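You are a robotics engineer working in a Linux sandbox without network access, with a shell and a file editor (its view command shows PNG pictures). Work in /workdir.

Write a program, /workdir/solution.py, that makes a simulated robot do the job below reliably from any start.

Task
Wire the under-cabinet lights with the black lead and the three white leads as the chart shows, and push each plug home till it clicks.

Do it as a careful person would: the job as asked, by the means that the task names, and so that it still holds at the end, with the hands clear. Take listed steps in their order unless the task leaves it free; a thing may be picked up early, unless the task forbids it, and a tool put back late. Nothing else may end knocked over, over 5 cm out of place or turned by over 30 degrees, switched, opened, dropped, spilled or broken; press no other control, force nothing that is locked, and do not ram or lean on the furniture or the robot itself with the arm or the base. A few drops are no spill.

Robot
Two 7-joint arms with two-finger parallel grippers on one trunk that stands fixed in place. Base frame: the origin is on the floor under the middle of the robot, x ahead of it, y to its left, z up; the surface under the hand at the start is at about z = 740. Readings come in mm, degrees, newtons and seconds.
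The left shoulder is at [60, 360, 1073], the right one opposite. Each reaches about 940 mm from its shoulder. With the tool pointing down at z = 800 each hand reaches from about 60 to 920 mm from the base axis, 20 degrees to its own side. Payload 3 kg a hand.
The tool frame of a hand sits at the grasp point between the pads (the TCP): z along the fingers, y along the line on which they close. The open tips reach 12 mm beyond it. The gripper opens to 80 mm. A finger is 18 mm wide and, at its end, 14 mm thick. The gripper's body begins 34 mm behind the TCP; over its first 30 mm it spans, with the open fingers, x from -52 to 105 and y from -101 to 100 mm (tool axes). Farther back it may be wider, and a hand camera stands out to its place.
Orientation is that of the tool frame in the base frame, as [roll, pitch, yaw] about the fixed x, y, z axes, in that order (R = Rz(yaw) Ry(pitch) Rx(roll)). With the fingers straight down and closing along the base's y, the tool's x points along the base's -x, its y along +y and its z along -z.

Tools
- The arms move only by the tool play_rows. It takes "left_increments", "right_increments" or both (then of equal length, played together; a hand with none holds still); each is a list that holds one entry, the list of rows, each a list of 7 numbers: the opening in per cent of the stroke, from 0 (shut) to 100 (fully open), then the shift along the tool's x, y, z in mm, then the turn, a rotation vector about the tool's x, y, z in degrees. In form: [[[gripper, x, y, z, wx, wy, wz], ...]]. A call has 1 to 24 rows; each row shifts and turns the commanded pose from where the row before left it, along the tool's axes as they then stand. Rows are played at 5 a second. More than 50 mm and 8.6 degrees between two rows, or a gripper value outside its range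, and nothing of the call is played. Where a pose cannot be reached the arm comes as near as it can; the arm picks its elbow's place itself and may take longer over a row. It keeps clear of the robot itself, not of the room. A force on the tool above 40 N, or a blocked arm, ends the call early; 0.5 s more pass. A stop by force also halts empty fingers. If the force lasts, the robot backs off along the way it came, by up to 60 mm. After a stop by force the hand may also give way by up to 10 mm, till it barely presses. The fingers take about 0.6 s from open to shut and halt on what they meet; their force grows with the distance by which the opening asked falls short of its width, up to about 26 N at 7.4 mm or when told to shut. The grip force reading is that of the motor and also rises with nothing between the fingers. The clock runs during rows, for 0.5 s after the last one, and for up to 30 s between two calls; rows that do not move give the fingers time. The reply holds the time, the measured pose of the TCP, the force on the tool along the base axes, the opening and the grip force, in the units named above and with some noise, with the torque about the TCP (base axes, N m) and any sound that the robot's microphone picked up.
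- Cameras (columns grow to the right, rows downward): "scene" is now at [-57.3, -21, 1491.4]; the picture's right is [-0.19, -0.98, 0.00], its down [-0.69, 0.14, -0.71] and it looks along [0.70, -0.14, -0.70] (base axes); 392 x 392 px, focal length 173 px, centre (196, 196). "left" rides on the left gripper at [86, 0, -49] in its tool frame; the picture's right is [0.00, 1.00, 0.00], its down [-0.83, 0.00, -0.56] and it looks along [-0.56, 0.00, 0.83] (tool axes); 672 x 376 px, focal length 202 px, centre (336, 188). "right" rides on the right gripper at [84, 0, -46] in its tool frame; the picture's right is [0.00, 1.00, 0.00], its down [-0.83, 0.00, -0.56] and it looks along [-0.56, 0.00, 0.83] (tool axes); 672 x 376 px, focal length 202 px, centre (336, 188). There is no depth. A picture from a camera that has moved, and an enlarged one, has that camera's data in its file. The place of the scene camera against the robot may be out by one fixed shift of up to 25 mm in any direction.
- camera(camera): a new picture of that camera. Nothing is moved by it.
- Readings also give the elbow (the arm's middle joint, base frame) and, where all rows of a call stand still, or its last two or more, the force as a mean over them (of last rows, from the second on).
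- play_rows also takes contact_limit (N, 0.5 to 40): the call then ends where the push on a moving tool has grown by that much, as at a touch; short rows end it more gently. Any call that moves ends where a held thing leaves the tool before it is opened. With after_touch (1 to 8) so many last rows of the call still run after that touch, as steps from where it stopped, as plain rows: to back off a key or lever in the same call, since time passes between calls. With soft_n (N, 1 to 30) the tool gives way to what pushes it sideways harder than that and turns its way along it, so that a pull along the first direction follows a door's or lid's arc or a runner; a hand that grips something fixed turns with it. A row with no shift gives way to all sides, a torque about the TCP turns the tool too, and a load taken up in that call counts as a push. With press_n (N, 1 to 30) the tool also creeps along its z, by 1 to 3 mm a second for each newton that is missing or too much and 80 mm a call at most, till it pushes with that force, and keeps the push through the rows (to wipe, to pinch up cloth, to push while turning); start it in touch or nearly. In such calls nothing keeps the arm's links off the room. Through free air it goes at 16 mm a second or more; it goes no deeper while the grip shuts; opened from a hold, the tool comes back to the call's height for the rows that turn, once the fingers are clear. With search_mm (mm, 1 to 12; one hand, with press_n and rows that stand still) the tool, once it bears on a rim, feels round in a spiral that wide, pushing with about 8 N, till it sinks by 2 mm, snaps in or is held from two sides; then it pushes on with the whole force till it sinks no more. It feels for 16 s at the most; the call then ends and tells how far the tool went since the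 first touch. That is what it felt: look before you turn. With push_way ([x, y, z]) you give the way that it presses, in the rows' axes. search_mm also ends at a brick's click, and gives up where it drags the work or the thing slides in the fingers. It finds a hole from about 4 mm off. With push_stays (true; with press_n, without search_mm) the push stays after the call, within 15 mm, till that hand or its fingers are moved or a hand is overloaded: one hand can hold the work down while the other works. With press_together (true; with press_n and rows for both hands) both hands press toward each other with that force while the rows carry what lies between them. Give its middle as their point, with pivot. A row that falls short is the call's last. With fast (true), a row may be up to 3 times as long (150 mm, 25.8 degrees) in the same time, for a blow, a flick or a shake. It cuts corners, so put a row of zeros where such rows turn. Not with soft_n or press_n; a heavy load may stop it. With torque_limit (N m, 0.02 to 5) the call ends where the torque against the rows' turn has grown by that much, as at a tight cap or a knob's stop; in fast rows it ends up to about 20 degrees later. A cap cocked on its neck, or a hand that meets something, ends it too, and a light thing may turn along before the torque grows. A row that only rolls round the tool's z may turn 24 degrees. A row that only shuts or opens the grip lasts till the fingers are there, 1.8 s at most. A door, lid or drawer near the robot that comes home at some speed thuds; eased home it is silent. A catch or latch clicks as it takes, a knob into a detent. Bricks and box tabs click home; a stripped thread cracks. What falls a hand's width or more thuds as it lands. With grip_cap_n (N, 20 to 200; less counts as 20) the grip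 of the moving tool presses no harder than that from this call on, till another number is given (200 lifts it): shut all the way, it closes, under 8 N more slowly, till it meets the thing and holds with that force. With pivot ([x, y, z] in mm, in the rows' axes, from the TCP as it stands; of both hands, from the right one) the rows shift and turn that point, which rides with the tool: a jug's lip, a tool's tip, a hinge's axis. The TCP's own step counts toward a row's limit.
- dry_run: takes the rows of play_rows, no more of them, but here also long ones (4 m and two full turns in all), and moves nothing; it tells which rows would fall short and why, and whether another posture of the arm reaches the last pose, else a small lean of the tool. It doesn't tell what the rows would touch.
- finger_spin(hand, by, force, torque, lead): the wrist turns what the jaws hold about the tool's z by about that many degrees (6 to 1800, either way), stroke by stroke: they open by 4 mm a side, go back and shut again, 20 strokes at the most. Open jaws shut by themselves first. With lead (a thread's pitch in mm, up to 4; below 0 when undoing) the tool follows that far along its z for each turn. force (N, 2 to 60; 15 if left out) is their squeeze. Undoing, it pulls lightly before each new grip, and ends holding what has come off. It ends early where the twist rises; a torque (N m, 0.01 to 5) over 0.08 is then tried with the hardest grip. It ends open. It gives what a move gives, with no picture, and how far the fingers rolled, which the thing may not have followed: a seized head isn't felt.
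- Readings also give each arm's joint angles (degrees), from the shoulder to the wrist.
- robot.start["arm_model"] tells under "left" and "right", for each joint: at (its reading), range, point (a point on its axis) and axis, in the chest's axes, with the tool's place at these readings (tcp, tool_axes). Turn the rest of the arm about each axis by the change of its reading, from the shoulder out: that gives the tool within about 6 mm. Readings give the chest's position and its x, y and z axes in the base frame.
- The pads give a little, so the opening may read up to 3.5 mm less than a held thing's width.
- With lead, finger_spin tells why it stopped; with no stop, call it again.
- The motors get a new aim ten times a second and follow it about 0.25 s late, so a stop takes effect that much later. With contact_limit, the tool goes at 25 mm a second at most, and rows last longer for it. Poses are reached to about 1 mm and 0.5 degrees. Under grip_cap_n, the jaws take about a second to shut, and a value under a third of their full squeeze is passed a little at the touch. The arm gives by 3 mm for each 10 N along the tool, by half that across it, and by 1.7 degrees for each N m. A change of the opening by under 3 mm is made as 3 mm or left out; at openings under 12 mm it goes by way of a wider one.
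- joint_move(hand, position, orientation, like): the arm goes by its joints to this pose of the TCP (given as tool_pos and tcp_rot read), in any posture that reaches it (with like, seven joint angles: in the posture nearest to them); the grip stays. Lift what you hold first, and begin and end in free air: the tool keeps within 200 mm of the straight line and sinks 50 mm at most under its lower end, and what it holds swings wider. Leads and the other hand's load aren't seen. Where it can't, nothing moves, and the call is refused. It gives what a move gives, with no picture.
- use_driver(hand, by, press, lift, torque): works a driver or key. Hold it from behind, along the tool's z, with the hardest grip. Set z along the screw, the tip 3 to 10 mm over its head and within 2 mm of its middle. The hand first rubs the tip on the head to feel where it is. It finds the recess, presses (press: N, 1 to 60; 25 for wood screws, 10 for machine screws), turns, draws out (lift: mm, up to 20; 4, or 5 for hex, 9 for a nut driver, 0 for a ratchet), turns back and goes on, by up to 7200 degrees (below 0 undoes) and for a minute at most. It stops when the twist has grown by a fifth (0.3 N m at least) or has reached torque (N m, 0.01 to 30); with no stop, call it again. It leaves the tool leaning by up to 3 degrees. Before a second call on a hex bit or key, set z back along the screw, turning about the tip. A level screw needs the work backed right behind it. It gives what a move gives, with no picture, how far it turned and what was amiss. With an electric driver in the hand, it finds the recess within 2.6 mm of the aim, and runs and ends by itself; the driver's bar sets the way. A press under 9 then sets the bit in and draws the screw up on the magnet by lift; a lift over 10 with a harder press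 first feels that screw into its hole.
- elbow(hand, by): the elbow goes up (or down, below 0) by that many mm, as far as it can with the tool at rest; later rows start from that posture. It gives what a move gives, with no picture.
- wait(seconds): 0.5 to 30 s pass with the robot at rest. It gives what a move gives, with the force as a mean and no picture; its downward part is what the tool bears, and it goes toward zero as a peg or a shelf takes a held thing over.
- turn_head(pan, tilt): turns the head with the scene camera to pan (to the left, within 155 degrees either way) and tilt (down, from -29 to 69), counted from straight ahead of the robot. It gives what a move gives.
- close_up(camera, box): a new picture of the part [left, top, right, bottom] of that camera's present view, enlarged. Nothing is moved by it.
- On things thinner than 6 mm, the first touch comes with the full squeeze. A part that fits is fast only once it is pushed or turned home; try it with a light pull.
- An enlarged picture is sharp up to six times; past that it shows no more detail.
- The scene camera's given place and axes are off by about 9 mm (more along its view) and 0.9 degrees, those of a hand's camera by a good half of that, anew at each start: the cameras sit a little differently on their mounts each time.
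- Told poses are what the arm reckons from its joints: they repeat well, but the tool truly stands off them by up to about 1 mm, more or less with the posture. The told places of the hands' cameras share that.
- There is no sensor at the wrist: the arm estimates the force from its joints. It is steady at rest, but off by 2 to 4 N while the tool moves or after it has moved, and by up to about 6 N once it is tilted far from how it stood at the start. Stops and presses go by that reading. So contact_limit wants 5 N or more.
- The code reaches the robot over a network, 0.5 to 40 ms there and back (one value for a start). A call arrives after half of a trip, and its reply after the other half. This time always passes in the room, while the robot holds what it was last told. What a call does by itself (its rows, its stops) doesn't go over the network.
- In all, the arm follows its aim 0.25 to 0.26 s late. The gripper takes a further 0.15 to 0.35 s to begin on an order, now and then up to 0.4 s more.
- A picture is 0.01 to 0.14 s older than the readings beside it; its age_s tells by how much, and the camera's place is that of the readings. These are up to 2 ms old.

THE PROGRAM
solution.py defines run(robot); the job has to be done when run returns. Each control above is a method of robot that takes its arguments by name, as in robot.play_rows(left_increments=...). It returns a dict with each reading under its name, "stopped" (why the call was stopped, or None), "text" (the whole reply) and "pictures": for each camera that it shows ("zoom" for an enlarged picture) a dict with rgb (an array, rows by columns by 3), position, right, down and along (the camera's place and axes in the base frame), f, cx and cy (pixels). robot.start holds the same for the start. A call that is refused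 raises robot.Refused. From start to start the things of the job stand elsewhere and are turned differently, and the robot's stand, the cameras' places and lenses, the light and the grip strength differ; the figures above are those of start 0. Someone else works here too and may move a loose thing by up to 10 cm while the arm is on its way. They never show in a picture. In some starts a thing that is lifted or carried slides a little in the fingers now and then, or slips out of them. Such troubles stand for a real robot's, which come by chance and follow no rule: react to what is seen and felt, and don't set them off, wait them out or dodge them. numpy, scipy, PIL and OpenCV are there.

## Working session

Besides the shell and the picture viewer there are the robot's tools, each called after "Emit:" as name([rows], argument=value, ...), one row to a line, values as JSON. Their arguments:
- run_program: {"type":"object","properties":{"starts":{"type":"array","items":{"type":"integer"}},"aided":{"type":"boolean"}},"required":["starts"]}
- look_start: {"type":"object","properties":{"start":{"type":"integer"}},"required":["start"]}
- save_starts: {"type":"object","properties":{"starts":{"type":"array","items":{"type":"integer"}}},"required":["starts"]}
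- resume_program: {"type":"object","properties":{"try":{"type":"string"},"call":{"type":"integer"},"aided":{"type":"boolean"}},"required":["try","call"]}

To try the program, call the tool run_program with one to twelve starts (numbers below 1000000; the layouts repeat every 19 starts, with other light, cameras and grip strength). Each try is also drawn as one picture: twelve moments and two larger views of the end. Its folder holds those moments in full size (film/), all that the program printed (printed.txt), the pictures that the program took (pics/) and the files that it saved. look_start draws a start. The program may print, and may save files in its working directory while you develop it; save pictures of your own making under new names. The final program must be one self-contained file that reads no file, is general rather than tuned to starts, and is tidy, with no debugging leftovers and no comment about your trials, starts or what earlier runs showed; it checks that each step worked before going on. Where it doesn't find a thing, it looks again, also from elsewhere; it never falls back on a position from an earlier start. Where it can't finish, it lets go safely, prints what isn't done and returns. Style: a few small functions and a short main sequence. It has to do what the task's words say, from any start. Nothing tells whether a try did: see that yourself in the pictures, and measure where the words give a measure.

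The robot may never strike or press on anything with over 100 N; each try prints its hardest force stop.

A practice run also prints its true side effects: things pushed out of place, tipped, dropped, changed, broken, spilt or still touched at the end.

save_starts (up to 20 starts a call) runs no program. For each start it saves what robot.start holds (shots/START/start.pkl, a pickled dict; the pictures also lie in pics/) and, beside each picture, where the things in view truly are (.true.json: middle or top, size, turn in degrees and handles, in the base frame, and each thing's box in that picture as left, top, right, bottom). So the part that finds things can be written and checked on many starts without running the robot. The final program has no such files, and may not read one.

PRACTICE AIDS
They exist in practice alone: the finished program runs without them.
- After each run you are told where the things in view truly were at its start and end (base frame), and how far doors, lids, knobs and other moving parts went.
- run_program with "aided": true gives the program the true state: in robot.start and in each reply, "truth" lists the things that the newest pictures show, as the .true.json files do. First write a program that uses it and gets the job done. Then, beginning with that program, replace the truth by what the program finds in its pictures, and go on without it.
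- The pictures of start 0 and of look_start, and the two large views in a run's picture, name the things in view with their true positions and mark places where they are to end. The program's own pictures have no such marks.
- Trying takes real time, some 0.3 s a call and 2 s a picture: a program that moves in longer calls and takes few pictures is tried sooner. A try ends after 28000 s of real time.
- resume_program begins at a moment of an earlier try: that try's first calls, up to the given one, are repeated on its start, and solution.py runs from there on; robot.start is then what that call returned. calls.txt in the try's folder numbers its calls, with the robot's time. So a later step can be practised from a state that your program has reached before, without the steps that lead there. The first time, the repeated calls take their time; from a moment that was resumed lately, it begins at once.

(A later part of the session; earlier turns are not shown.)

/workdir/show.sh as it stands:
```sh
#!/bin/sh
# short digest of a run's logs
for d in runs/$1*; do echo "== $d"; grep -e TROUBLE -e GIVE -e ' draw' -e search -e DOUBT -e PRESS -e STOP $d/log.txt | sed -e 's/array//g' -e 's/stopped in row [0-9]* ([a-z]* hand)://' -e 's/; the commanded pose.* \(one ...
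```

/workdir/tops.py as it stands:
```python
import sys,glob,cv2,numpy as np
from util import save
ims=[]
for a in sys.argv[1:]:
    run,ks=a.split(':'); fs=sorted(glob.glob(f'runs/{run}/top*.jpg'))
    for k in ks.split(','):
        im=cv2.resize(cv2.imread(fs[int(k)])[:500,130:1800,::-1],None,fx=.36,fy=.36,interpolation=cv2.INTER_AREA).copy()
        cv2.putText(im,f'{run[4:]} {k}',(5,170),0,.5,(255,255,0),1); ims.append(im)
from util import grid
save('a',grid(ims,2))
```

Emit:
run_program(starts=[76,77,78,79,80,81,82,83,84,85,86,87])

```text
start 76: the program ran to its end; ended at 698 s after 361 calls; force stops 1, the hardest at 81 N; side effects: none; picture: runs/015_start76/film.png
truly, at the start (base frame, mm): black lead middle [689.0, 110.0, 743.0]; black plug middle [688.0, 266.0, 746.0], turned 23.0 degrees; black plug middle [691.0, -46.0, 746.0], turned 93.0 degrees; white lead middle [659.0, -82.0, 744.0]; white plug middle [680.0, 151.0, 746.0], turned 140.0 degrees; white plug middle [669.0, -311.0, 746.0], turned -164.0 degrees; white lead middle [676.0, -139.0, 743.0]; white plug middle [623.0, 91.0, 746.0], turned -75.0 degrees; white plug middle [725.0, -369.0, 746.0], turned 79.0 degrees; white lead middle [620.0, 3.0, 743.0]; white plug middle [647.0, 237.0, 746.0], turned -99.0 degrees; white plug middle [592.0, -231.0, 746.0], turned 84.0 degrees; toe kick clip middle [681.0, 467.0, 755.0], turned -80.0 degrees
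truly, at the end (base frame, mm): black lead middle [647.0, 150.0, 762.0]; black plug middle [731.0, 195.0, 776.0], turned 79.0 degrees; black plug middle [731.0, 112.0, 776.0], turned -141.0 degrees; white lead middle [633.0, -84.0, 756.0]; white plug middle [731.0, 58.0, 776.0], turned 126.0 degrees; white plug middle [731.0, -220.0, 776.0], turned -144.0 degrees; white lead middle [640.0, -149.0, 757.0]; white plug middle [731.0, 13.0, 776.0], turned 17.0 degrees; white plug middle [731.0, -315.0, 776.0], turned 90.0 degrees; white lead middle [609.0, -88.0, 756.0]; white plug middle [731.0, -32.0, 776.0], turned 46.0 degrees; white plug middle [731.0, -125.0, 776.0], turned -163.0 degrees; leveling foot middle [623.0, 552.0, 759.0], turned -90.0 degrees; toe kick clip middle [681.0, 467.0, 755.0], turned -80.0 degrees; leveling foot middle [708.0, 552.0, 759.0], turned -90.0 degrees; leveling foot middle [793.0, 552.0, 759.0], turned -90.0 degrees
left []

start 77: the program ran to its end; ended at 583 s after 314 calls; force stops 0; side effects: none; picture: runs/015_start77/film.png
truly, at the start (base frame, mm): black lead middle [710.0, 89.0, 743.0]; black plug middle [707.0, 245.0, 746.0], turned 60.0 degrees; black plug middle [707.0, -67.0, 746.0], turned 82.0 degrees; white lead middle [585.0, -55.0, 743.0]; white plug middle [574.0, 181.0, 746.0], turned 64.0 degrees; white plug middle [596.0, -290.0, 746.0], turned 103.0 degrees; white lead middle [646.0, 74.0, 743.0]; white plug middle [661.0, 308.0, 746.0], turned 60.0 degrees; white plug middle [657.0, -161.0, 746.0], turned 82.0 degrees; white lead middle [693.0, -22.0, 743.0]; white plug middle [674.0, 212.0, 746.0], turned 74.0 degrees; white plug middle [693.0, -257.0, 746.0], turned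 137.0 degrees; toe kick clip middle [681.0, 467.0, 755.0], turned -80.0 degrees; leveling foot middle [623.0, 552.0, 759.0], turned -90.0 degrees; leveling foot middle [708.0, 552.0, 759.0], turned -90.0 degrees; toe kick clip middle [806.0, 462.0, 755.0], turned -105.0 degrees
truly, at the end (base frame, mm): black lead middle [648.0, 149.0, 762.0]; black plug middle [731.0, 195.0, 776.0], turned 24.0 degrees; black plug middle [731.0, 112.0, 776.0], turned 108.0 degrees; white lead middle [641.0, -153.0, 762.0]; white plug middle [731.0, 13.0, 776.0], turned 27.0 degrees; white plug middle [731.0, -315.0, 776.0], turned -173.0 degrees; white lead middle [609.0, -84.0, 755.0]; white plug middle [731.0, -32.0, 776.0], turned 92.0 degrees; white plug middle [731.0, -125.0, 776.0], turned 107.0 degrees; white lead middle [629.0, -82.0, 755.0]; white plug middle [731.0, 58.0, 776.0], turned -81.0 degrees; white plug middle [731.0, -220.0, 776.0], turned -104.0 degrees; leveling foot middle [623.0, 552.0, 759.0], turned -90.0 degrees; toe kick clip middle [681.0, 467.0, 755.0], turned -80.0 degrees; leveling foot middle [708.0, 552.0, 759.0], turned -90.0 degrees; leveling foot middle [793.0, 552.0, 759.0], turned -90.0 degrees
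left []

start 78: the program ran to its end; ended at 724 s after 372 calls; force stops 0; side effects: none; picture: runs/015_start78/film.png
truly, at the start (base frame, mm): black lead middle [697.0, 121.0, 745.0]; black plug middle [717.0, 274.0, 746.0], turned 123.0 degrees; black plug middle [648.0, -26.0, 746.0], turned -117.0 degrees; white lead middle [665.0, -84.0, 743.0]; white plug middle [657.0, 151.0, 746.0], turned 66.0 degrees; white plug middle [672.0, -320.0, 746.0], turned 100.0 degrees; white lead middle [688.0, 51.0, 743.0]; white plug middle [657.0, 285.0, 746.0], turned 3.0 degrees; white plug middle [718.0, -183.0, 746.0], turned -3.0 degrees; white lead middle [597.0, 85.0, 743.0]; white plug middle [613.0, 320.0, 746.0], turned 58.0 degrees; white plug middle [581.0, -150.0, 746.0], turned 97.0 degrees; toe kick clip middle [681.0, 517.0, 755.0], turned -80.0 degrees; leveling foot middle [623.0, 602.0, 759.0], turned -90.0 degrees; leveling foot middle [708.0, 602.0, 759.0], turned -90.0 degrees; toe kick clip middle [806.0, 512.0, 755.0], turned -105.0 degrees
truly, at the end (base frame, mm): black lead middle [648.0, 199.0, 762.0]; black plug middle [731.0, 245.0, 776.0], turned -153.0 degrees; black plug middle [731.0, 162.0, 776.0], turned -103.0 degrees; white lead middle [644.0, -96.0, 758.0]; white plug middle [731.0, 63.0, 776.0], turned -1.0 degrees; white plug middle [731.0, -265.0, 776.0], turned 90.0 degrees; white lead middle [630.0, -26.0, 754.0]; white plug middle [731.0, 108.0, 776.0], turned 89.0 degrees; white plug middle [731.0, -170.0, 776.0], turned 120.0 degrees; white lead middle [610.0, -22.0, 757.0]; white plug middle [731.0, 18.0, 776.0], turned 104.0 degrees; white plug middle [731.0, -75.0, 776.0], turned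 124.0 degrees; leveling foot middle [623.0, 602.0, 759.0], turned -90.0 degrees; toe kick clip middle [681.0, 517.0, 755.0], turned -80.0 degrees; leveling foot middle [708.0, 602.0, 759.0], turned -90.0 degrees; toe kick clip middle [806.0, 512.0, 755.0], turned -105.0 degrees
left []

start 79: the program ran to its end; ended at 575 s after 311 calls; force stops 0; side effects: none; picture: runs/015_start79/film.png
truly, at the start (base frame, mm): black lead middle [707.0, 119.0, 743.0]; black plug middle [696.0, 275.0, 746.0], turned -9.0 degrees; black plug middle [719.0, -36.0, 746.0], turned -75.0 degrees; white lead middle [676.0, -152.0, 743.0]; white plug middle [666.0, 83.0, 746.0], turned 64.0 degrees; white plug middle [686.0, -388.0, 746.0], turned 103.0 degrees; white lead middle [610.0, -69.0, 744.0]; white plug middle [649.0, 163.0, 746.0], turned -82.0 degrees; white plug middle [578.0, -303.0, 746.0], turned 107.0 degrees; white lead middle [624.0, 101.0, 743.0]; white plug middle [598.0, 336.0, 746.0], turned 16.0 degrees; white plug middle [648.0, -133.0, 746.0], turned 56.0 degrees; toe kick clip middle [681.0, 467.0, 755.0], turned -80.0 degrees; leveling foot middle [623.0, 552.0, 759.0], turned -90.0 degrees; leveling foot middle [708.0, 552.0, 759.0], turned -90.0 degrees; toe kick clip middle [806.0, 462.0, 755.0], turned -105.0 degrees
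truly, at the end (base frame, mm): black lead middle [647.0, 149.0, 762.0]; black plug middle [731.0, 195.0, 776.0], turned -51.0 degrees; black plug middle [731.0, 112.0, 776.0], turned 99.0 degrees; white lead middle [643.0, -155.0, 755.0]; white plug middle [731.0, 13.0, 776.0], turned 27.0 degrees; white plug middle [731.0, -315.0, 776.0], turned -144.0 degrees; white lead middle [627.0, -85.0, 759.0]; white plug middle [731.0, 58.0, 776.0], turned 83.0 degrees; white plug middle [731.0, -220.0, 776.0], turned -158.0 degrees; white lead middle [610.0, -64.0, 755.0]; white plug middle [731.0, -32.0, 776.0], turned -43.0 degrees; white plug middle [731.0, -125.0, 776.0], turned 153.0 degrees; leveling foot middle [623.0, 552.0, 759.0], turned -90.0 degrees; toe kick clip middle [681.0, 467.0, 755.0], turned -80.0 degrees; leveling foot middle [708.0, 552.0, 759.0], turned -90.0 degrees; leveling foot middle [793.0, 552.0, 759.0], turned -90.0 degrees
left []

start 80: the program ran to its end; ended at 581 s after 317 calls; force stops 0; side effects: none; picture: runs/015_start80/film.png
truly, at the start (base frame, mm): black lead middle [691.0, 83.0, 743.0]; black plug middle [678.0, 237.0, 746.0], turned -68.0 degrees; black plug middle [690.0, -73.0, 746.0], turned -59.0 degrees; white lead middle [660.0, -119.0, 743.0]; white plug middle [677.0, 116.0, 746.0], turned 98.0 degrees; white plug middle [641.0, -354.0, 746.0], turned 93.0 degrees; white lead middle [629.0, -40.0, 743.0]; white plug middle [644.0, 195.0, 746.0], turned 66.0 degrees; white plug middle [627.0, -276.0, 746.0], turned 98.0 degrees; white lead middle [611.0, 108.0, 743.0]; white plug middle [629.0, 343.0, 746.0], turned 56.0 degrees; white plug middle [594.0, -127.0, 746.0], turned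 91.0 degrees; toe kick clip middle [681.0, 467.0, 755.0], turned -80.0 degrees; leveling foot middle [623.0, 552.0, 759.0], turned -90.0 degrees; toe kick clip middle [806.0, 462.0, 755.0], turned -105.0 degrees
truly, at the end (base frame, mm): black lead middle [647.0, 149.0, 762.0]; black plug middle [731.0, 195.0, 776.0], turned -91.0 degrees; black plug middle [731.0, 112.0, 776.0], turned -105.0 degrees; white lead middle [643.0, -153.0, 755.0]; white plug middle [731.0, 13.0, 776.0], turned 123.0 degrees; white plug middle [731.0, -315.0, 776.0], turned 113.0 degrees; white lead middle [628.0, -83.0, 755.0]; white plug middle [731.0, 58.0, 776.0], turned 67.0 degrees; white plug middle [731.0, -220.0, 776.0], turned -119.0 degrees; white lead middle [609.0, -88.0, 756.0]; white plug middle [731.0, -32.0, 776.0], turned -24.0 degrees; white plug middle [731.0, -125.0, 776.0], turned 162.0 degrees; leveling foot middle [623.0, 552.0, 759.0], turned -90.0 degrees; toe kick clip middle [681.0, 467.0, 755.0], turned -80.0 degrees; leveling foot middle [708.0, 552.0, 759.0], turned -90.0 degrees; toe kick clip middle [806.0, 462.0, 755.0], turned -105.0 degrees
left []

start 81: the program ran to its end; ended at 622 s after 325 calls; force stops 0; side effects: none; picture: runs/015_start81/film.png
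truly, at the start (base frame, mm): black lead middle [698.0, 14.0, 743.0]; black plug middle [706.0, 169.0, 746.0], turned -14.0 degrees; black plug middle [685.0, -142.0, 746.0], turned -98.0 degrees; white lead middle [632.0, -124.0, 743.0]; white plug middle [615.0, 108.0, 746.0], turned 112.0 degrees; white plug middle [614.0, -359.0, 746.0], turned 90.0 degrees; white lead middle [674.0, 23.0, 743.0]; white plug middle [638.0, 256.0, 746.0], turned 96.0 degrees; white plug middle [708.0, -210.0, 746.0], turned 131.0 degrees; white lead middle [581.0, -42.0, 743.0]; white plug middle [574.0, 194.0, 746.0], turned 63.0 degrees; white plug middle [588.0, -277.0, 746.0], turned 102.0 degrees
truly, at the end (base frame, mm): black lead middle [648.0, 149.0, 762.0]; black plug middle [731.0, 195.0, 776.0], turned -128.0 degrees; black plug middle [731.0, 112.0, 776.0], turned -114.0 degrees; white lead middle [642.0, -152.0, 756.0]; white plug middle [731.0, 13.0, 776.0], turned -13.0 degrees; white plug middle [730.0, -315.0, 776.0], turned 159.0 degrees; white lead middle [632.0, -23.0, 759.0]; white plug middle [731.0, -32.0, 776.0], turned -90.0 degrees; white plug middle [731.0, -125.0, 776.0], turned -112.0 degrees; white lead middle [627.0, -84.0, 756.0]; white plug middle [731.0, 58.0, 776.0], turned 21.0 degrees; white plug middle [731.0, -220.0, 776.0], turned 124.0 degrees; leveling foot middle [623.0, 552.0, 759.0], turned -90.0 degrees; toe kick clip middle [681.0, 467.0, 755.0], turned -80.0 degrees; leveling foot middle [708.0, 552.0, 759.0], turned -90.0 degrees; toe kick clip middle [806.0, 462.0, 755.0], turned -105.0 degrees
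left []

start 82: the program ran to its end; ended at 611 s after 329 calls; force stops 0; side effects: none; picture: runs/015_start82/film.png
truly, at the start (base frame, mm): black lead middle [707.0, 93.0, 743.0]; black plug middle [715.0, 249.0, 746.0], turned -16.0 degrees; black plug middle [699.0, -62.0, 746.0], turned -82.0 degrees; white lead middle [680.0, -82.0, 743.0]; white plug middle [688.0, 154.0, 746.0], turned 60.0 degrees; white plug middle [673.0, -318.0, 746.0], turned 99.0 degrees; white lead middle [620.0, -56.0, 743.0]; white plug middle [645.0, 178.0, 746.0], turned 56.0 degrees; white plug middle [595.0, -291.0, 746.0], turned 94.0 degrees; white lead middle [599.0, 116.0, 743.0]; white plug middle [604.0, 351.0, 746.0], turned 60.0 degrees; white plug middle [594.0, -120.0, 746.0], turned 99.0 degrees; toe kick clip middle [681.0, 467.0, 755.0], turned -80.0 degrees; leveling foot middle [623.0, 552.0, 759.0], turned -90.0 degrees
truly, at the end (base frame, mm): black lead middle [648.0, 149.0, 762.0]; black plug middle [731.0, 195.0, 776.0], turned -162.0 degrees; black plug middle [731.0, 112.0, 776.0], turned -165.0 degrees; white lead middle [643.0, -152.0, 755.0]; white plug middle [731.0, 13.0, 776.0], turned 84.0 degrees; white plug middle [731.0, -315.0, 776.0], turned 98.0 degrees; white lead middle [627.0, -83.0, 755.0]; white plug middle [731.0, 58.0, 776.0], turned 79.0 degrees; white plug middle [731.0, -220.0, 776.0], turned -177.0 degrees; white lead middle [609.0, -88.0, 756.0]; white plug middle [731.0, -32.0, 776.0], turned -69.0 degrees; white plug middle [731.0, -125.0, 776.0], turned 163.0 degrees; leveling foot middle [623.0, 552.0, 759.0], turned -90.0 degrees; toe kick clip middle [681.0, 467.0, 755.0], turned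 -80.0 degrees; leveling foot middle [708.0, 552.0, 759.0], turned -90.0 degrees; toe kick clip middle [806.0, 462.0, 755.0], turned -105.0 degrees
left []

start 83: the program ran to its end; ended at 674 s after 351 calls; force stops 0; side effects: none; picture: runs/015_start83/film.png
truly, at the start (base frame, mm): black lead middle [693.0, 59.0, 743.0]; black plug middle [680.0, 214.0, 746.0], turned -7.0 degrees; black plug middle [706.0, -97.0, 746.0], turned -71.0 degrees; white lead middle [630.0, -125.0, 743.0]; white plug middle [660.0, 108.0, 746.0], turned 93.0 degrees; white plug middle [603.0, -358.0, 746.0], turned -55.0 degrees; white lead middle [655.0, -6.0, 744.0]; white plug middle [628.0, 228.0, 746.0], turned 80.0 degrees; white plug middle [669.0, -241.0, 746.0], turned 101.0 degrees; white lead middle [682.0, 46.0, 743.0]; white plug middle [662.0, 281.0, 746.0], turned 68.0 degrees; white plug middle [702.0, -189.0, 746.0], turned 103.0 degrees; toe kick clip middle [681.0, 467.0, 755.0], turned -80.0 degrees; leveling foot middle [623.0, 552.0, 759.0], turned -90.0 degrees
truly, at the end (base frame, mm): black lead middle [647.0, 149.0, 763.0]; black plug middle [731.0, 195.0, 776.0], turned -175.0 degrees; black plug middle [731.0, 112.0, 776.0], turned -46.0 degrees; white lead middle [641.0, -151.0, 759.0]; white plug middle [731.0, 13.0, 776.0], turned 50.0 degrees; white plug middle [731.0, -315.0, 776.0], turned -174.0 degrees; white lead middle [627.0, -84.0, 758.0]; white plug middle [731.0, 58.0, 776.0], turned -70.0 degrees; white plug middle [731.0, -220.0, 776.0], turned -169.0 degrees; white lead middle [613.0, -52.0, 756.0]; white plug middle [731.0, -32.0, 776.0], turned 87.0 degrees; white plug middle [730.0, -125.0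, 776.0], turned 124.0 degrees; leveling foot middle [623.0, 552.0, 759.0], turned -90.0 degrees; toe kick clip middle [681.0, 467.0, 755.0], turned -80.0 degrees; leveling foot middle [708.0, 552.0, 759.0], turned -90.0 degrees; leveling foot middle [793.0, 552.0, 759.0], turned -90.0 degrees
left []

start 84: the program ran to its end; ended at 619 s after 332 calls; force stops 0; side effects: none; picture: runs/015_start84/film.png
truly, at the start (base frame, mm): black lead middle [668.0, 72.0, 745.0]; black plug middle [699.0, 224.0, 746.0], turned 137.0 degrees; black plug middle [627.0, -78.0, 746.0], turned -59.0 degrees; white lead middle [692.0, -145.0, 743.0]; white plug middle [705.0, 90.0, 746.0], turned 73.0 degrees; white plug middle [695.0, -381.0, 746.0], turned 100.0 degrees; white lead middle [650.0, -77.0, 743.0]; white plug middle [656.0, 159.0, 746.0], turned 81.0 degrees; white plug middle [644.0, -313.0, 746.0], turned 97.0 degrees; white lead middle [623.0, 145.0, 743.0]; white plug middle [657.0, 378.0, 746.0], turned 53.0 degrees; white plug middle [589.0, -88.0, 746.0], turned 92.0 degrees; toe kick clip middle [681.0, 467.0, 755.0], turned -80.0 degrees; leveling foot middle [623.0, 552.0, 759.0], turned -90.0 degrees
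truly, at the end (base frame, mm): black lead middle [648.0, 149.0, 762.0]; black plug middle [731.0, 195.0, 776.0], turned 7.0 degrees; black plug middle [731.0, 112.0, 776.0], turned 99.0 degrees; white lead middle [643.0, -154.0, 755.0]; white plug middle [731.0, 13.0, 776.0], turned -49.0 degrees; white plug middle [731.0, -315.0, 776.0], turned 165.0 degrees; white lead middle [635.0, -69.0, 754.0]; white plug middle [731.0, 58.0, 776.0], turned 90.0 degrees; white plug middle [731.0, -220.0, 776.0], turned 97.0 degrees; white lead middle [611.0, -69.0, 755.0]; white plug middle [730.0, -32.0, 775.0], turned -15.0 degrees; white plug middle [731.0, -125.0, 776.0], turned 171.0 degrees; leveling foot middle [623.0, 552.0, 759.0], turned -90.0 degrees; toe kick clip middle [681.0, 467.0, 755.0], turned -80.0 degrees; leveling foot middle [708.0, 552.0, 759.0], turned -90.0 degrees; toe kick clip middle [806.0, 462.0, 755.0], turned -105.0 degrees
left []

start 85: the program ran to its end; ended at 602 s after 329 calls; force stops 0; side effects: none; picture: runs/015_start85/film.png
truly, at the start (base frame, mm): black lead middle [713.0, 155.0, 743.0]; black plug middle [716.0, 311.0, 746.0], turned -15.0 degrees; black plug middle [709.0, 0.0, 746.0], turned -81.0 degrees; white lead middle [687.0, -121.0, 743.0]; white plug middle [681.0, 114.0, 746.0], turned 63.0 degrees; white plug middle [692.0, -357.0, 746.0], turned 102.0 degrees; white lead middle [658.0, 29.0, 743.0]; white plug middle [671.0, 264.0, 746.0], turned 59.0 degrees; white plug middle [645.0, -207.0, 746.0], turned 97.0 degrees; white lead middle [622.0, 8.0, 743.0]; white plug middle [636.0, 244.0, 746.0], turned 58.0 degrees; white plug middle [607.0, -227.0, 746.0], turned 97.0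 degrees; toe kick clip middle [681.0, 467.0, 755.0], turned -80.0 degrees; leveling foot middle [623.0, 552.0, 759.0], turned -90.0 degrees
truly, at the end (base frame, mm): black lead middle [647.0, 149.0, 762.0]; black plug middle [731.0, 195.0, 776.0], turned 116.0 degrees; black plug middle [731.0, 112.0, 776.0], turned -107.0 degrees; white lead middle [643.0, -153.0, 756.0]; white plug middle [731.0, 13.0, 776.0], turned 93.0 degrees; white plug middle [730.0, -315.0, 776.0], turned -76.0 degrees; white lead middle [610.0, -65.0, 755.0]; white plug middle [731.0, -32.0, 776.0], turned 85.0 degrees; white plug middle [731.0, -125.0, 776.0], turned -170.0 degrees; white lead middle [626.0, -85.0, 758.0]; white plug middle [730.0, 57.0, 775.0], turned -50.0 degrees; white plug middle [731.0, -220.0, 776.0], turned 134.0 degrees; leveling foot middle [623.0, 552.0, 759.0], turned -90.0 degrees; toe kick clip middle [681.0, 467.0, 755.0], turned -80.0 degrees; leveling foot middle [708.0, 552.0, 759.0], turned -90.0 degrees; toe kick clip middle [806.0, 462.0, 755.0], turned -105.0 degrees
left []

start 86: the program ran to its end; ended at 849 s after 431 calls; force stops 1, the hardest at 40 N; side effects: none; picture: runs/015_start86/film.png
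truly, at the start (base frame, mm): black lead middle [756.0, 126.0, 743.0]; black plug middle [762.0, 282.0, 746.0], turned -15.0 degrees; black plug middle [750.0, -29.0, 746.0], turned -81.0 degrees; white lead middle [711.0, 20.0, 744.0]; white plug middle [724.0, 254.0, 747.0], turned -100.0 degrees; white plug middle [715.0, -215.0, 746.0], turned 170.0 degrees; white lead middle [675.0, -9.0, 743.0]; white plug middle [671.0, 227.0, 746.0], turned 63.0 degrees; white plug middle [679.0, -245.0, 746.0], turned 102.0 degrees; white lead middle [717.0, 87.0, 743.0]; white plug middle [695.0, 321.0, 746.0], turned -178.0 degrees; white plug middle [736.0, -148.0, 746.0], turned 34.0 degrees; toe kick clip middle [731.0, 517.0, 755.0], turned -80.0 degrees; leveling foot middle [673.0, 602.0, 759.0], turned -90.0 degrees
truly, at the end (base frame, mm): black lead middle [698.0, 199.0, 762.0]; black plug middle [781.0, 245.0, 776.0], turned -95.0 degrees; black plug middle [781.0, 162.0, 776.0], turned -177.0 degrees; white lead middle [678.0, -22.0, 758.0]; white plug middle [781.0, 108.0, 776.0], turned 117.0 degrees; white plug middle [781.0, -170.0, 776.0], turned 109.0 degrees; white lead middle [690.0, -102.0, 761.0]; white plug middle [781.0, 63.0, 776.0], turned -14.0 degrees; white plug middle [781.0, -265.0, 776.0], turned 123.0 degrees; white lead middle [677.0, 10.0, 761.0]; white plug middle [780.0, 18.0, 777.0], turned 166.0 degrees; white plug middle [780.0, -75.0, 775.0], turned 115.0 degrees; leveling foot middle [673.0, 602.0, 759.0], turned -90.0 degrees; toe kick clip middle [731.0, 517.0, 755.0], turned -80.0 degrees; leveling foot middle [758.0, 602.0, 759.0], turned -90.0 degrees
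left []

start 87: the program ran to its end; ended at 765 s after 379 calls; force stops 0; side effects: none; picture: runs/015_start87/film.png
truly, at the start (base frame, mm): black lead middle [719.0, 8.0, 743.0]; black plug middle [721.0, 164.0, 746.0], turned -54.0 degrees; black plug middle [717.0, -148.0, 746.0], turned -74.0 degrees; white lead middle [694.0, -105.0, 743.0]; white plug middle [690.0, 131.0, 746.0], turned -16.0 degrees; white plug middle [700.0, -340.0, 746.0], turned 141.0 degrees; white lead middle [669.0, 2.0, 743.0]; white plug middle [631.0, 235.0, 746.0], turned 16.0 degrees; white plug middle [706.0, -230.0, 746.0], turned -82.0 degrees; white lead middle [581.0, -26.0, 743.0]; white plug middle [576.0, 210.0, 746.0], turned 63.0 degrees; white plug middle [586.0, -262.0, 746.0], turned 102.0 degrees; toe kick clip middle [681.0, 467.0, 755.0], turned -80.0 degrees; leveling foot middle [623.0, 552.0, 759.0], turned -90.0 degrees; toe kick clip middle [806.0, 462.0, 755.0], turned -105.0 degrees; leveling foot middle [708.0, 552.0, 759.0], turned -90.0 degrees
truly, at the end (base frame, mm): black lead middle [648.0, 149.0, 762.0]; black plug middle [731.0, 195.0, 776.0], turned -21.0 degrees; black plug middle [731.0, 112.0, 776.0], turned -97.0 degrees; white lead middle [643.0, -152.0, 755.0]; white plug middle [731.0, 13.0, 776.0], turned -45.0 degrees; white plug middle [731.0, -315.0, 776.0], turned 94.0 degrees; white lead middle [616.0, -49.0, 757.0]; white plug middle [731.0, -32.0, 776.0], turned -73.0 degrees; white plug middle [730.0, -125.0, 776.0], turned 110.0 degrees; white lead middle [626.0, -85.0, 760.0]; white plug middle [731.0, 58.0, 776.0], turned -97.0 degrees; white plug middle [731.0, -220.0, 776.0],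 turned -139.0 degrees; leveling foot middle [623.0, 552.0, 759.0], turned -90.0 degrees; toe kick clip middle [681.0, 467.0, 755.0], turned -80.0 degrees; leveling foot middle [708.0, 552.0, 759.0], turned -90.0 degrees; leveling foot middle [793.0, 552.0, 759.0], turned -90.0 degrees
left []
```

```bash
cd /workdir && cp -r src src_v15 && ./show.sh 015
```

```text
== runs/015_start76
 draw C ('slide', 'right', 0, ([ -19., -338.]), ([ -65., -338.]), ([ -62., -338.]), -78, 24, 13)
 draw B ('slide', 'right', 0, ([ -83., -282.]), ([-100., -272.]), ([ -97., -272.]), -78, 12, 32)
 draw 2 ('slide', 'left', 0, ([-120., 123.]), ([-140., 123.]), ([-137., 123.]), 102, 11, 32)
 STOP left {'press_n': 5} the force on the tool passed its limit at 81 N (the readings are from after the stop); the commanded pose is now the me [610
 draw 1 ('slide', 'left', 0, ([-61., 187.]), ([-80., 177.]), ([-77., 177.]), 82, 10, 32)
 draw IN ('draw_by_plug', 'left', 64, ([-57., 295.]), ([-120., 415.]), ([-53., 118.]), -90, 10, 13)
 drawn None 11.2
== runs/015_start77
 draw IN ('draw_by_plug', 'left', 65, ([-37., 276.]), ([-140., 456.]), ([-37., 168.]), -82, 61, 6)
 drawn None 11.2
== runs/015_start78
 draw B ('slide', 'right', 0, ([ -26., -202.]), ([ -60., -192.]), ([ -57., -192.]), -84, 10, 14)
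 STOP right {'contact_limit': 8} the force on the tool changed by as much as was asked; the commanded pose now lies on the row's line, as far along as
 STOP right {'press_n': 12, 'push_way': [-0.9999999288358589, 0.0003772642009811887, 4.620153961644968e-20], 'search_mm': 5} it sank and bears again, 
 search it sank and bears again, or is held from two sides None
 draw 2 ('slide', 'left', 0, ([-86., 124.]), ([-105., 124.]), ([-102., 124.]), 90, 12, 33)
DOUBT 16.430398095876086
DOUBT 15.888901640745708
DOUBT 16.025524135207334
 draw OUT ('slide', 'left', 0, ([-29., 233.]), ([-65., 233.]), ([-62., 233.]), 74, 102, 14)
 draw IN ('draw_by_plug', 'left', 65, ([-62., 235.]), ([-100., 430.]), ([-69., 122.]), -95, 11, 13)
 drawn None 10.9
== runs/015_start79
 draw IN ('draw_by_plug', 'left', 64, ([-48., 306.]), ([-130., 456.]), ([-36., 163.]), -85, 56, 8)
 drawn None 11.2
== runs/015_start80
 draw IN ('draw_by_plug', 'left', 65, ([-66., 268.]), ([-130., 418.]), ([-50., 119.]), -89, 12, 11)
 drawn None 11.2
== runs/015_start81
 draw A ('slide', 'right', 0, ([ -36., -179.]), ([ -65., -179.]), ([ -62., -179.]), -84, 33, 31)
 draw IN ('draw_by_plug', 'left', 66, ([-55., 180.]), ([-60., 420.]), ([-96., 116.]), -101, 10, 11)
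 drawn None 11.1
== runs/015_start82
 draw OUT ('slide', 'left', 0, ([-29., 280.]), ([-65., 280.]), ([-62., 280.]), 84, 165, 15)
 draw IN ('draw_by_plug', 'left', 65, ([-65., 281.]), ([-130., 416.]), ([-50., 117.]), -85, 12, 12)
 drawn None 11.2
== runs/015_start83
 draw A ('slide', 'right', 0, ([ -42., -157.]), ([ -45., -137.]), ([ -42., -137.]), -86, 13, 28)
 STOP right {'contact_limit': 8} the force on the tool changed by as much as was asked; the commanded pose now lies on the row's line, as far along as
 STOP right {'press_n': 12, 'push_way': [-0.9999665190334789, 0.0042689231553190285, -0.006981196685457966], 'search_mm': 5} it sank and bears again, 
 search it sank and bears again, or is held from two sides snap
 draw 2 ('slide', 'left', 0, ([-94., 130.]), ([-105., 140.]), ([-102., 140.]), 84, 6, 26)
 draw 2 ('slide', 'left', 0, ([-104., 131.]), ([-110., 141.]), ([-107., 141.]), 86, 3, 19)
 draw IN ('draw_by_plug', 'left', 65, ([-64., 246.]), ([-140., 426.]), ([-53., 127.]), -83, 23, 11)
 drawn None 11.2
== runs/015_start84
 draw IN ('draw_by_plug', 'left', 65, ([-47., 249.]), ([-100., 429.]), ([-82., 126.]), -107, 12, 13)
 drawn None 11.2
 draw IN ('draw_by_cord', 'left', 18, ([-103., 203.]), ([-100., 218.]), ([-87., 122.]), -83, 14, 25)
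 drawn None 3.1
== runs/015_start85
 draw IN ('draw_by_plug', 'left', 65, ([-28., 343.]), ([-80., 418.]), ([-32., 119.]), -90, 12, 6)
 drawn None 11.2
 STOP left {'contact_limit': 15} the force on the tool changed by as much as was asked; the commanded pose now lies on the row's line, as far along as
TROUBLE the lead was caught or slipped on the way
== runs/015_start86
 STOP right {'contact_limit': 8} the force on the tool changed by as much as was asked; the commanded pose now lies on the row's line, as far along as
 STOP left {'press_n': 12, 'push_way': [-0.9999938615175009, 0.0002976853140678982, 0.003491176130149812], 'search_mm': 5} it sank and bears again, or
 search it sank and bears again, or is held from two sides None
 draw 1 ('slide', 'left', 0, ([-77., 223.]), ([-65., 203.]), ([-62., 203.]), 74, 10, 32)
 draw 1 ('slide', 'left', 0, ([-68., 204.]), ([-125., 224.]), ([-122., 224.]), 70, 10, 27)
 draw 1 ('slide', 'left', 0, ([-126., 218.]), ([-105., 208.]), ([-102., 208.]), 70, 11, 32)
 draw 1 ('slide', 'left', 0, ([-107., 211.]), ([-95., 201.]), ([-92., 201.]), 70, 10, 33)
 draw 1 ('slide', 'left', 0, ([-100., 203.]), ([-85., 193.]), ([-82., 193.]), 68, 12, 33)
 STOP left {'press_n': 5} the force on the tool passed its limit at 40 N (the readings are from after the stop); the commanded pose is now the mea [69
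 draw 1 ('slide', 'left', 0, ([-88., 198.]), ([-75., 188.]), ([-72., 188.]), 66, 13, 33)
DOUBT 22.65943524603376
 draw 1 ('slide', 'left', 0, ([-80., 188.]), ([-70., 178.]), ([-67., 178.]), 60, 10, 33)
 draw 1 ('slide', 'left', 0, ([-74., 183.]), ([-65., 163.]), ([-62., 163.]), 58, 10, 32)
 draw IN ('draw_by_plug', 'left', 65, ([-32., 263.]), ([-120., 413.]), ([-37., 120.]), -91, 12, 8)
 drawn None 11.3
== runs/015_start87
 draw A ('slide', 'right', 0, ([ -38., -199.]), ([-100., -219.]), ([ -97., -219.]), -82, 29, 27)
 draw A ('slide', 'right', 0, ([ -97., -217.]), ([ -85., -217.]), ([ -82., -217.]), -86, 10, 33)
 draw A ('slide', 'right', 0, ([ -88., -217.]), ([ -75., -217.]), ([ -72., -217.]), -84, 11, 33)
 draw A ('slide', 'right', 0, ([ -76., -218.]), ([ -65., -218.]), ([ -62., -218.]), -82, 12, 34)
 STOP right {'contact_limit': 8} the force on the tool changed by as much as was asked; the commanded pose now lies on the row's line, as far along as
 draw IN None
 draw OUT ('slide', 'left', 0, ([-24., 195.]), ([-65., 195.]), ([-62., 195.]), 88, 86, 14)
 draw IN ('draw_by_plug', 'left', 64, ([-64., 195.]), ([-140., 435.]), ([-60., 135.]), -77, 25, 11)
 drawn None 11.5
```

```bash
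cd /workdir && grep -n -B14 -A8 "STOP" runs/015_start76/log.txt | cut -c1-260 | head -90
```

```text
64-   step [ 5.5  0.  -0.1] [ 4.4  0.2 -0.2] [-5.   1.3  1.3] None None
65-   step [8.  0.2 0. ] [ 5.7  0.2 -0.2] [-7.6  1.8  1.2] None None
66-   step [10.5  0.4  0.2] [ 6.8  0.5 -0.2] [-10.5   0.6   1.6] None None
67-   step [13.   0.4  0.4] [ 9.3  0.4 -0.2] [-11.8   0.8   1.6] None None
68-   step [15.5  0.5  0.6] [11.6  0.2  0. ] [-13.4   0.8   2.1] snap None
69-   step [18.   0.6  0.8] [11.7  0.1  0.1] [-19.5   0.7   2.1] None None
70-   eased [11.6  0.2 -0.1] [-0.2  1.2 -3.3]
71- survey white [('A', -1.0), ('B', -1.0), ('C', -1.5)] [0.86, 0.86, 0.8]
72-  join white [3, 3, 4] [0, 0, 2] 99.0
73- survey black [] [0.81, 0.75]
74-  join black [1] [0] inf
75- option 2 left [-120.  123.] 102 -1 False
76- draw 2 ('slide', 'left', 0, array([-120.,  123.]), array([-140.,  123.]), array([-137.,  123.]), 102, 11, 32)
77- pressed None [-121.2  122.5   -8.9] [ 2.1 -0.3  2.1]
78:  STOP left {'press_n': 5} stopped in row 11 (left hand): the force on the tool passed its limit at 81 N (the readings are from after the stop); the commanded pose is now the me [610.  91. 765.]
79- slid stopped in row 11 (left hand): the force on the tool passed its limit at 81 N (the readings are from after the stop); the commanded pose is now the measured one [-134.2  122.2   -9.6] [0.2 0.6 0.2]
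80- survey white [('A', -2.0), ('B', -2.0), ('C', -2.0)] [0.86, 0.86, 0.82]
81-  join white [3, 3, 5] [1, 1, 3] 101.0
82- survey black [] [0.78, 0.73]
83-  join black [1] [1] inf
84- option 2 left [-132.  121.] 102 2 free
85- near 0.83 [-1. -1.  0.] -1 
86- down None [ 0.2 -0.1  0.8] [1.1 0.2 4.7]
```

```bash
cd /workdir && grep -h -e pressed -e ' slid' -e " draw.*slide" runs/015_start*/log.txt | sed -e 's/array//g' -e 's/stopped in row \([0-9]*\).*limit at \([0-9]*\) N.*one/STOP row \1 \2 N/' -e 's/  */ /g' | cut -c1-110 | paste - - - | cut -c1-230; rm -f v/a.png; python3 tops.py 015_start76:5,6 015_start86:4,5,6,7,8,9,10,13 015_start87:0,1,2,4
```

```text
 draw C ('slide', 'right', 0, ([ -19., -338.]), ([ -65., -338.]), ([ -62., -338.]), -78, 24, 13)	 pressed None [ -19.7 -338.1 -12.1] [-2.7 0.6 6.5]	 slid None [ -64.3 -337.8 -12.2] [ 2.7 -0.2 4.7]
 draw B ('slide', 'right', 0, ([ -83., -282.]), ([-100., -272.]), ([ -97., -272.]), -78, 12, 32)	 pressed None [ -82.7 -281.4 -12.2] [-2.3 0.1 6. ]	 slid None [ -99.3 -273.6 -12.4] [ 3. -0.9 4.6]
 draw 2 ('slide', 'left', 0, ([-120., 123.]), ([-140., 123.]), ([-137., 123.]), 102, 11, 32)	 pressed None [-121.2 122.5 -8.9] [ 2.1 -0.3 2.1]	 slid STOP row 11 81 N [-134.2 122.2 -9.6] [0.2 0.6 0.2]
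 draw 1 ('slide', 'left', 0, ([-61., 187.]), ([-80., 177.]), ([-77., 177.]), 82, 10, 32)	 pressed None [-62.7 186.2 -9.3] [ 1.4 -1.3 3.3]	 slid None [-77.6 178. -10.3] [2.3 2.8 4.7]
 draw B ('slide', 'right', 0, ([ -26., -202.]), ([ -60., -192.]), ([ -57., -192.]), -84, 10, 14)	 pressed None [ -27.2 -201.7 -11.4] [-2.4 -1.9 4.4]	 slid None [ -58.7 -192.4 -11.4] [-1.3 -2. 7.5]
 draw 2 ('slide', 'left', 0, ([-86., 124.]), ([-105., 124.]), ([-102., 124.]), 90, 12, 33)	 pressed None [-85.8 124.6 -11.8] [-3.1 2.1 5.1]	 slid None [-104.1 124.4 -11.8] [0.9 1.7 5.9]
 draw OUT ('slide', 'left', 0, ([-29., 233.]), ([-65., 233.]), ([-62., 233.]), 74, 102, 14)	 pressed None [-28.8 231.7 -11.7] [-4.2 1.1 6.3]	 slid None [-63. 231.7 -11.8] [4.2 0. 4.5]
 draw A ('slide', 'right', 0, ([ -36., -179.]), ([ -65., -179.]), ([ -62., -179.]), -84, 33, 31)	 pressed None [ -36.3 -178.3 -10.6] [0.5 0. 1.8]	 slid None [ -63.7 -178.3 -11.2] [3.6 0.3 4.7]
 draw OUT ('slide', 'left', 0, ([-29., 280.]), ([-65., 280.]), ([-62., 280.]), 84, 165, 15)	 pressed None [-29.8 280.8 -11.3] [ 0.1 -2.5 1.3]	 slid None [-65.8 280.1 -11.8] [ 3.9 -1.7 4.2]
 draw A ('slide', 'right', 0, ([ -42., -157.]), ([ -45., -137.]), ([ -42., -137.]), -86, 13, 28)	 pressed None [ -41.7 -158. -11.3] [0.2 1.1 1.4]	 slid None [ -45. -137. -11.8] [ 1.6 -2.9 4.3]
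 draw 2 ('slide', 'left', 0, ([-94., 130.]), ([-105., 140.]), ([-102., 140.]), 84, 6, 26)	 pressed None [-93.7 129.5 -11. ] [-1.3 2.6 4.9]	 slid None [-103.6 137.5 -11. ] [ 4.5 -2.8 4.4]
 draw 2 ('slide', 'left', 0, ([-104., 131.]), ([-110., 141.]), ([-107., 141.]), 86, 3, 19)	 pressed None [-104.6 131.9 -10.9] [0.2 2.1 3.7]	 slid None [-108.5 139.3 -10.8] [ 4.4 -4.7 5.1]
 draw 1 ('slide', 'left', 0, ([-77., 223.]), ([-65., 203.]), ([-62., 203.]), 74, 10, 32)	 pressed None [-77.8 224.3 -10.5] [ 1.1 -0.4 2. ]	 slid None [-65.3 202.9 -12. ] [1.7 1.6 4.6]
 draw 1 ('slide', 'left', 0, ([-68., 204.]), ([-125., 224.]), ([-122., 224.]), 70, 10, 27)	 pressed None [-67.9 205. -11.7] [ 1.3 -0.3 1.7]	 slid None [-123.1 221.4 -12.1] [ 3. -1.2 4.7]
 draw 1 ('slide', 'left', 0, ([-126., 218.]), ([-105., 208.]), ([-102., 208.]), 70, 11, 32)	 pressed None [-126.1 218.4 -11.7] [1.2 0.5 1.7]	 slid None [-105.9 209.1 -11.8] [-3. 1.8 6.4]
 draw 1 ('slide', 'left', 0, ([-107., 211.]), ([-95., 201.]), ([-92., 201.]), 70, 10, 33)	 pressed None [-106.7 210.9 -12.2] [ 2.6 -0.1 6.7]	 slid None [-96.1 202.3 -11.9] [-1.4 0.5 4.7]
 draw 1 ('slide', 'left', 0, ([-100., 203.]), ([-85., 193.]), ([-82., 193.]), 68, 12, 33)	 pressed STOP row 5 40 N [-100.3 203.1 -11.2] [ 0. -1.1 -0.5]	 slid None [-84.2 194.3 -12. ] [-1.3 2.2 4.8]
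 draw 1 ('slide', 'left', 0, ([-88., 198.]), ([-75., 188.]), ([-72., 188.]), 66, 13, 33)	 pressed None [-86.8 198.9 -11.9] [ 1.9 -0.9 5.6]	 slid None [-75.3 189.2 -12. ] [0.7 2.2 5.1]
 draw 1 ('slide', 'left', 0, ([-80., 188.]), ([-70., 178.]), ([-67., 178.]), 60, 10, 33)	 pressed None [-78.9 187.4 -12.1] [0.3 0. 5.1]	 slid None [-70.3 179.4 -12.2] [-1.8 2.2 4.6]
 draw 1 ('slide', 'left', 0, ([-74., 183.]), ([-65., 163.]), ([-62., 163.]), 58, 10, 32)	 pressed None [-75. 183.3 -11.7] [0.9 0.1 2.2]	 slid None [-64.4 163.6 -12.1] [-0.5 2.9 4.2]
 draw A ('slide', 'right', 0, ([ -38., -199.]), ([-100., -219.]), ([ -97., -219.]), -82, 29, 27)	 pressed None [ -37.9 -199.4 -11.3] [-0.3 -0.9 2.4]	 slid None [ -99.5 -218.2 -11.4] [ 0.7 -0.1 4.8]
 draw A ('slide', 'right', 0, ([ -97., -217.]), ([ -85., -217.]), ([ -82., -217.]), -86, 10, 33)	 pressed None [ -96.6 -216.7 -10.3] [-0.8 -1.8 1.1]	 slid None [ -85.4 -216.5 -11.4] [-3.8 -2.1 5.5]
 draw A ('slide', 'right', 0, ([ -88., -217.]), ([ -75., -217.]), ([ -72., -217.]), -84, 11, 33)	 pressed None [ -87.2 -215.9 -11.3] [-0.4 -1.4 1. ]	 slid None [ -74.9 -216.5 -11.2] [-3.4 -0.2 6.2]
 draw A ('slide', 'right', 0, ([ -76., -218.]), ([ -65., -218.]), ([ -62., -218.]), -82, 12, 34)	 pressed None [ -76.5 -217.1 -11.4] [-0.8 -0.9 3.6]	 slid None [ -64.6 -217.9 -11.4] [-2.4 -1.4 4. ]
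 draw OUT ('slide', 'left', 0, ([-24., 195.]), ([-65., 195.]), ([-62., 195.]), 88, 86, 14)	 pressed None [-23.7 195.4 -11.7] [-1.6 -1.7 5.3]	 slid None [-63.7 195.5 -11.5] [ 4.6 -1.5 4.9]
```

View /workdir/v/a.png

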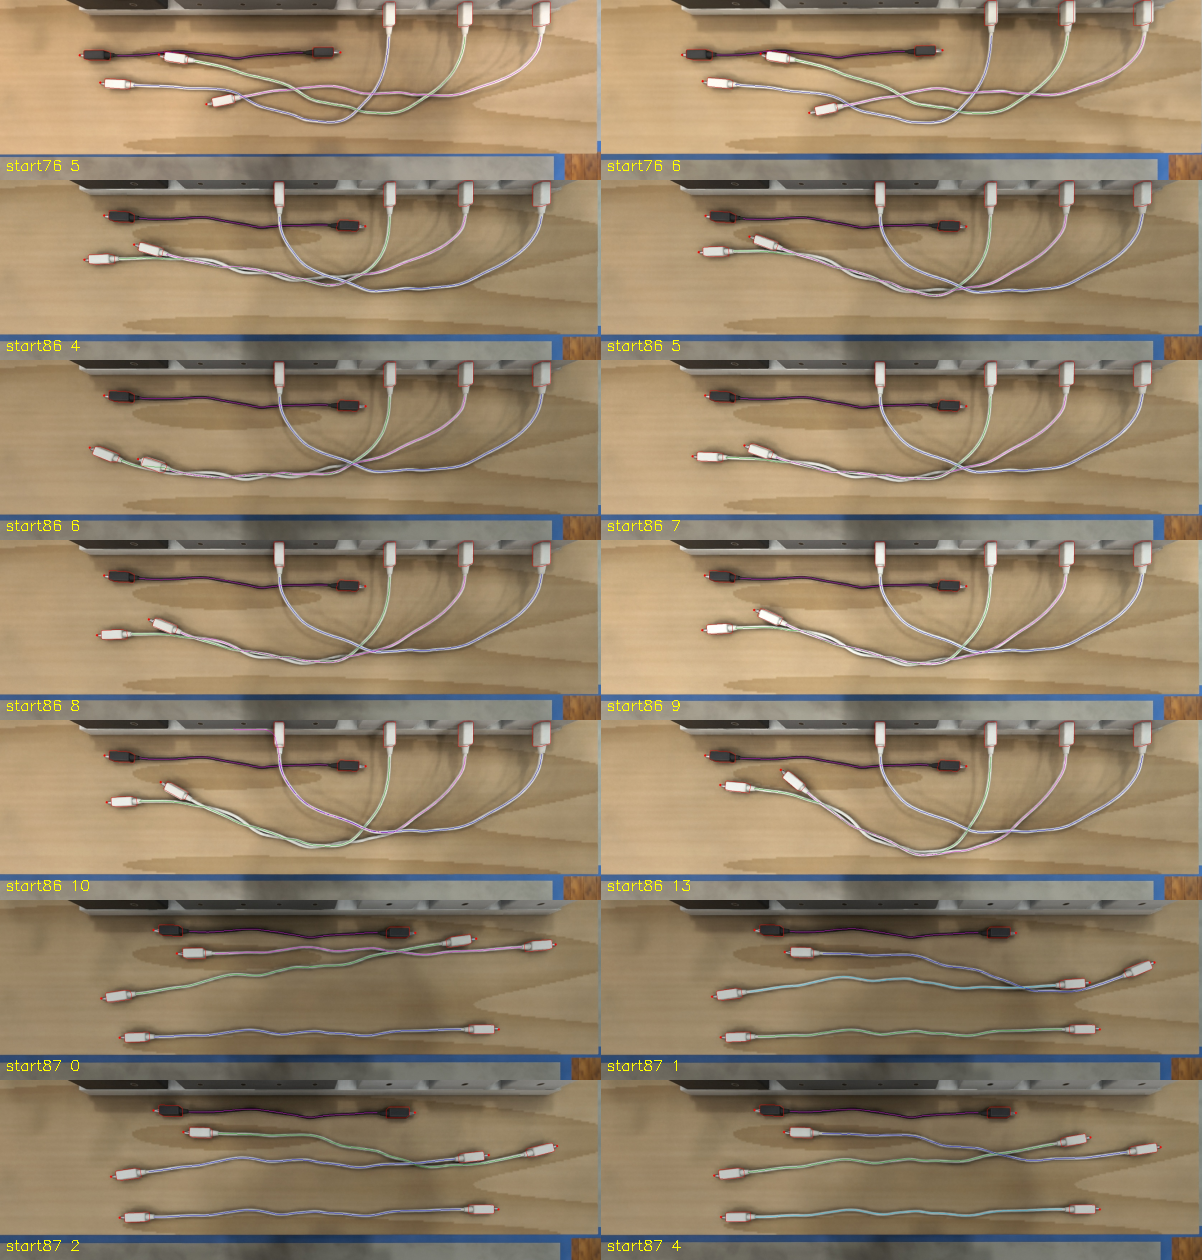

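```bash
cd /workdir && grep -H "passed its limit" runs/01[0-5]*/log.txt | grep STOP | sed -e 's/array//g' | cut -c1-150; echo; grep -h "^ grip" runs/01[2-5]*/log.txt | awk '{printf "%.1f\n",$2}' | sort -n | uniq -c | tr '\n' ';'; echo; grep -H -B3 -A12 "^ grip \(11\.[89]\|1[2-9]\)" runs/01[2-5]*/log.txt | grep -e option -e "grip" -e TROUBLE -e search -e " down" | cut -c1-170 | head -50; echo; grep -c "draw.*slide" runs/01[2-5]*/log.txt | awk -F: '{s+=$2} END {print s, "slides in", NR}'
```

```text
runs/013_start39/log.txt:  STOP left {} stopped in row 7 (left hand): the force on the tool passed its limit at 52 N (the readings are from after the 
runs/013_start39/log.txt:  STOP left {} stopped in row 7 (left hand): the force on the tool passed its limit at 52 N (the readings are from after the 
runs/013_start39/log.txt:  STOP left {} stopped in row 7 (left hand): the force on the tool passed its limit at 49 N (the readings are from after the 
runs/013_start39/log.txt:  STOP left {} stopped in row 8 (left hand): the force on the tool passed its limit at 44 N (the readings are from after the 
runs/013_start45/log.txt:  STOP right {'contact_limit': 15} stopped in row 13 (right hand): the force on the tool passed its limit at 40 N (the readin
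runs/013_start45/log.txt:  STOP right {} stopped in row 6 (right hand): the force on the tool passed its limit at 52 N (the readings are from after th
runs/013_start45/log.txt:  STOP right {} stopped in row 8 (right hand): the force on the tool passed its limit at 46 N (the readings are from after th
runs/013_start56/log.txt:  STOP right {} stopped in row 6 (right hand): the force on the tool passed its limit at 50 N (the readings are from after th
runs/015_start76/log.txt:  STOP left {'press_n': 5} stopped in row 11 (left hand): the force on the tool passed its limit at 81 N (the readings are fr
runs/015_start86/log.txt:  STOP left {'press_n': 5} stopped in row 5 (left hand): the force on the tool passed its limit at 40 N (the readings are fro

      2 0.0;      1 2.2;      1 2.3;      2 2.4;      8 2.7;      2 2.9;      3 3.1;      1 3.2;      1 3.3;      3 3.4;      1 3.6;      2 3.8;      1 4.1;      1 10.6;      3 10.7;      5 10.8;     25 10.9;     33 11.0;     54 11.1;    132 11.2;     54 11.3;      8 11.4;     10 11.5;      2 11.6;      1 12.2;
runs/013_start39/log.txt- down stopped in row 3 (left hand): the force on the tool changed by as much as was asked; the commanded pose now lies on the row's line, as far 
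runs/013_start39/log.txt: grip 12.2 23.8
runs/013_start39/log.txt-TROUBLE the lead was caught or slipped on the way

46 slides in 40
```

```bash
cd /workdir && for s in 78 83 86; do echo == $s; grep -B22 -A12 "search it" runs/015_start$s/log.txt | grep -v -e survey -e join | cut -c1-130; done; echo == 85; grep -B8 -A8 TROUBLE runs/015_start85/log.txt | cut -c1-330
```

```text
== 78
== 83
== 86
== 85
  join white [5, 4, 4] [0, 0, 0] inf
 survey black [] [0.79, 0.77]
  join black [1] [30] inf
 option IN left [-42. 110.] -80 4 free
 near 0.86 [0. 1. 0.] -1 
 down None [-0.8 -0.2  0.5] [ 1.6  0.1 -0.5]
 grip 11.2 41.1
  STOP left {'contact_limit': 15} stopped in row 8 (left hand): the force on the tool changed by as much as was asked; the commanded pose now lies on the row's line, as far along as th [701.  78. 791.]
TROUBLE the lead was caught or slipped on the way
Trying again: the lead was caught or slipped on the way
 survey white [('1', -0.5), ('2', -1.0), ('3', -1.0), ('A', -1.0), ('B', -1.0), ('C', -1.0)] []
  join white [5, 4, 4] [0, 0, 0] inf
 survey black [] [0.79, 0.79]
  join black [1] [12] inf
 option IN left [-87. 109.] -86 12 free
 near 0.86 [ 0.  -0.5  0. ] 0 
 down None [0.1 0.1 0.8] [ 0.4 -1.1 -1. ]
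```

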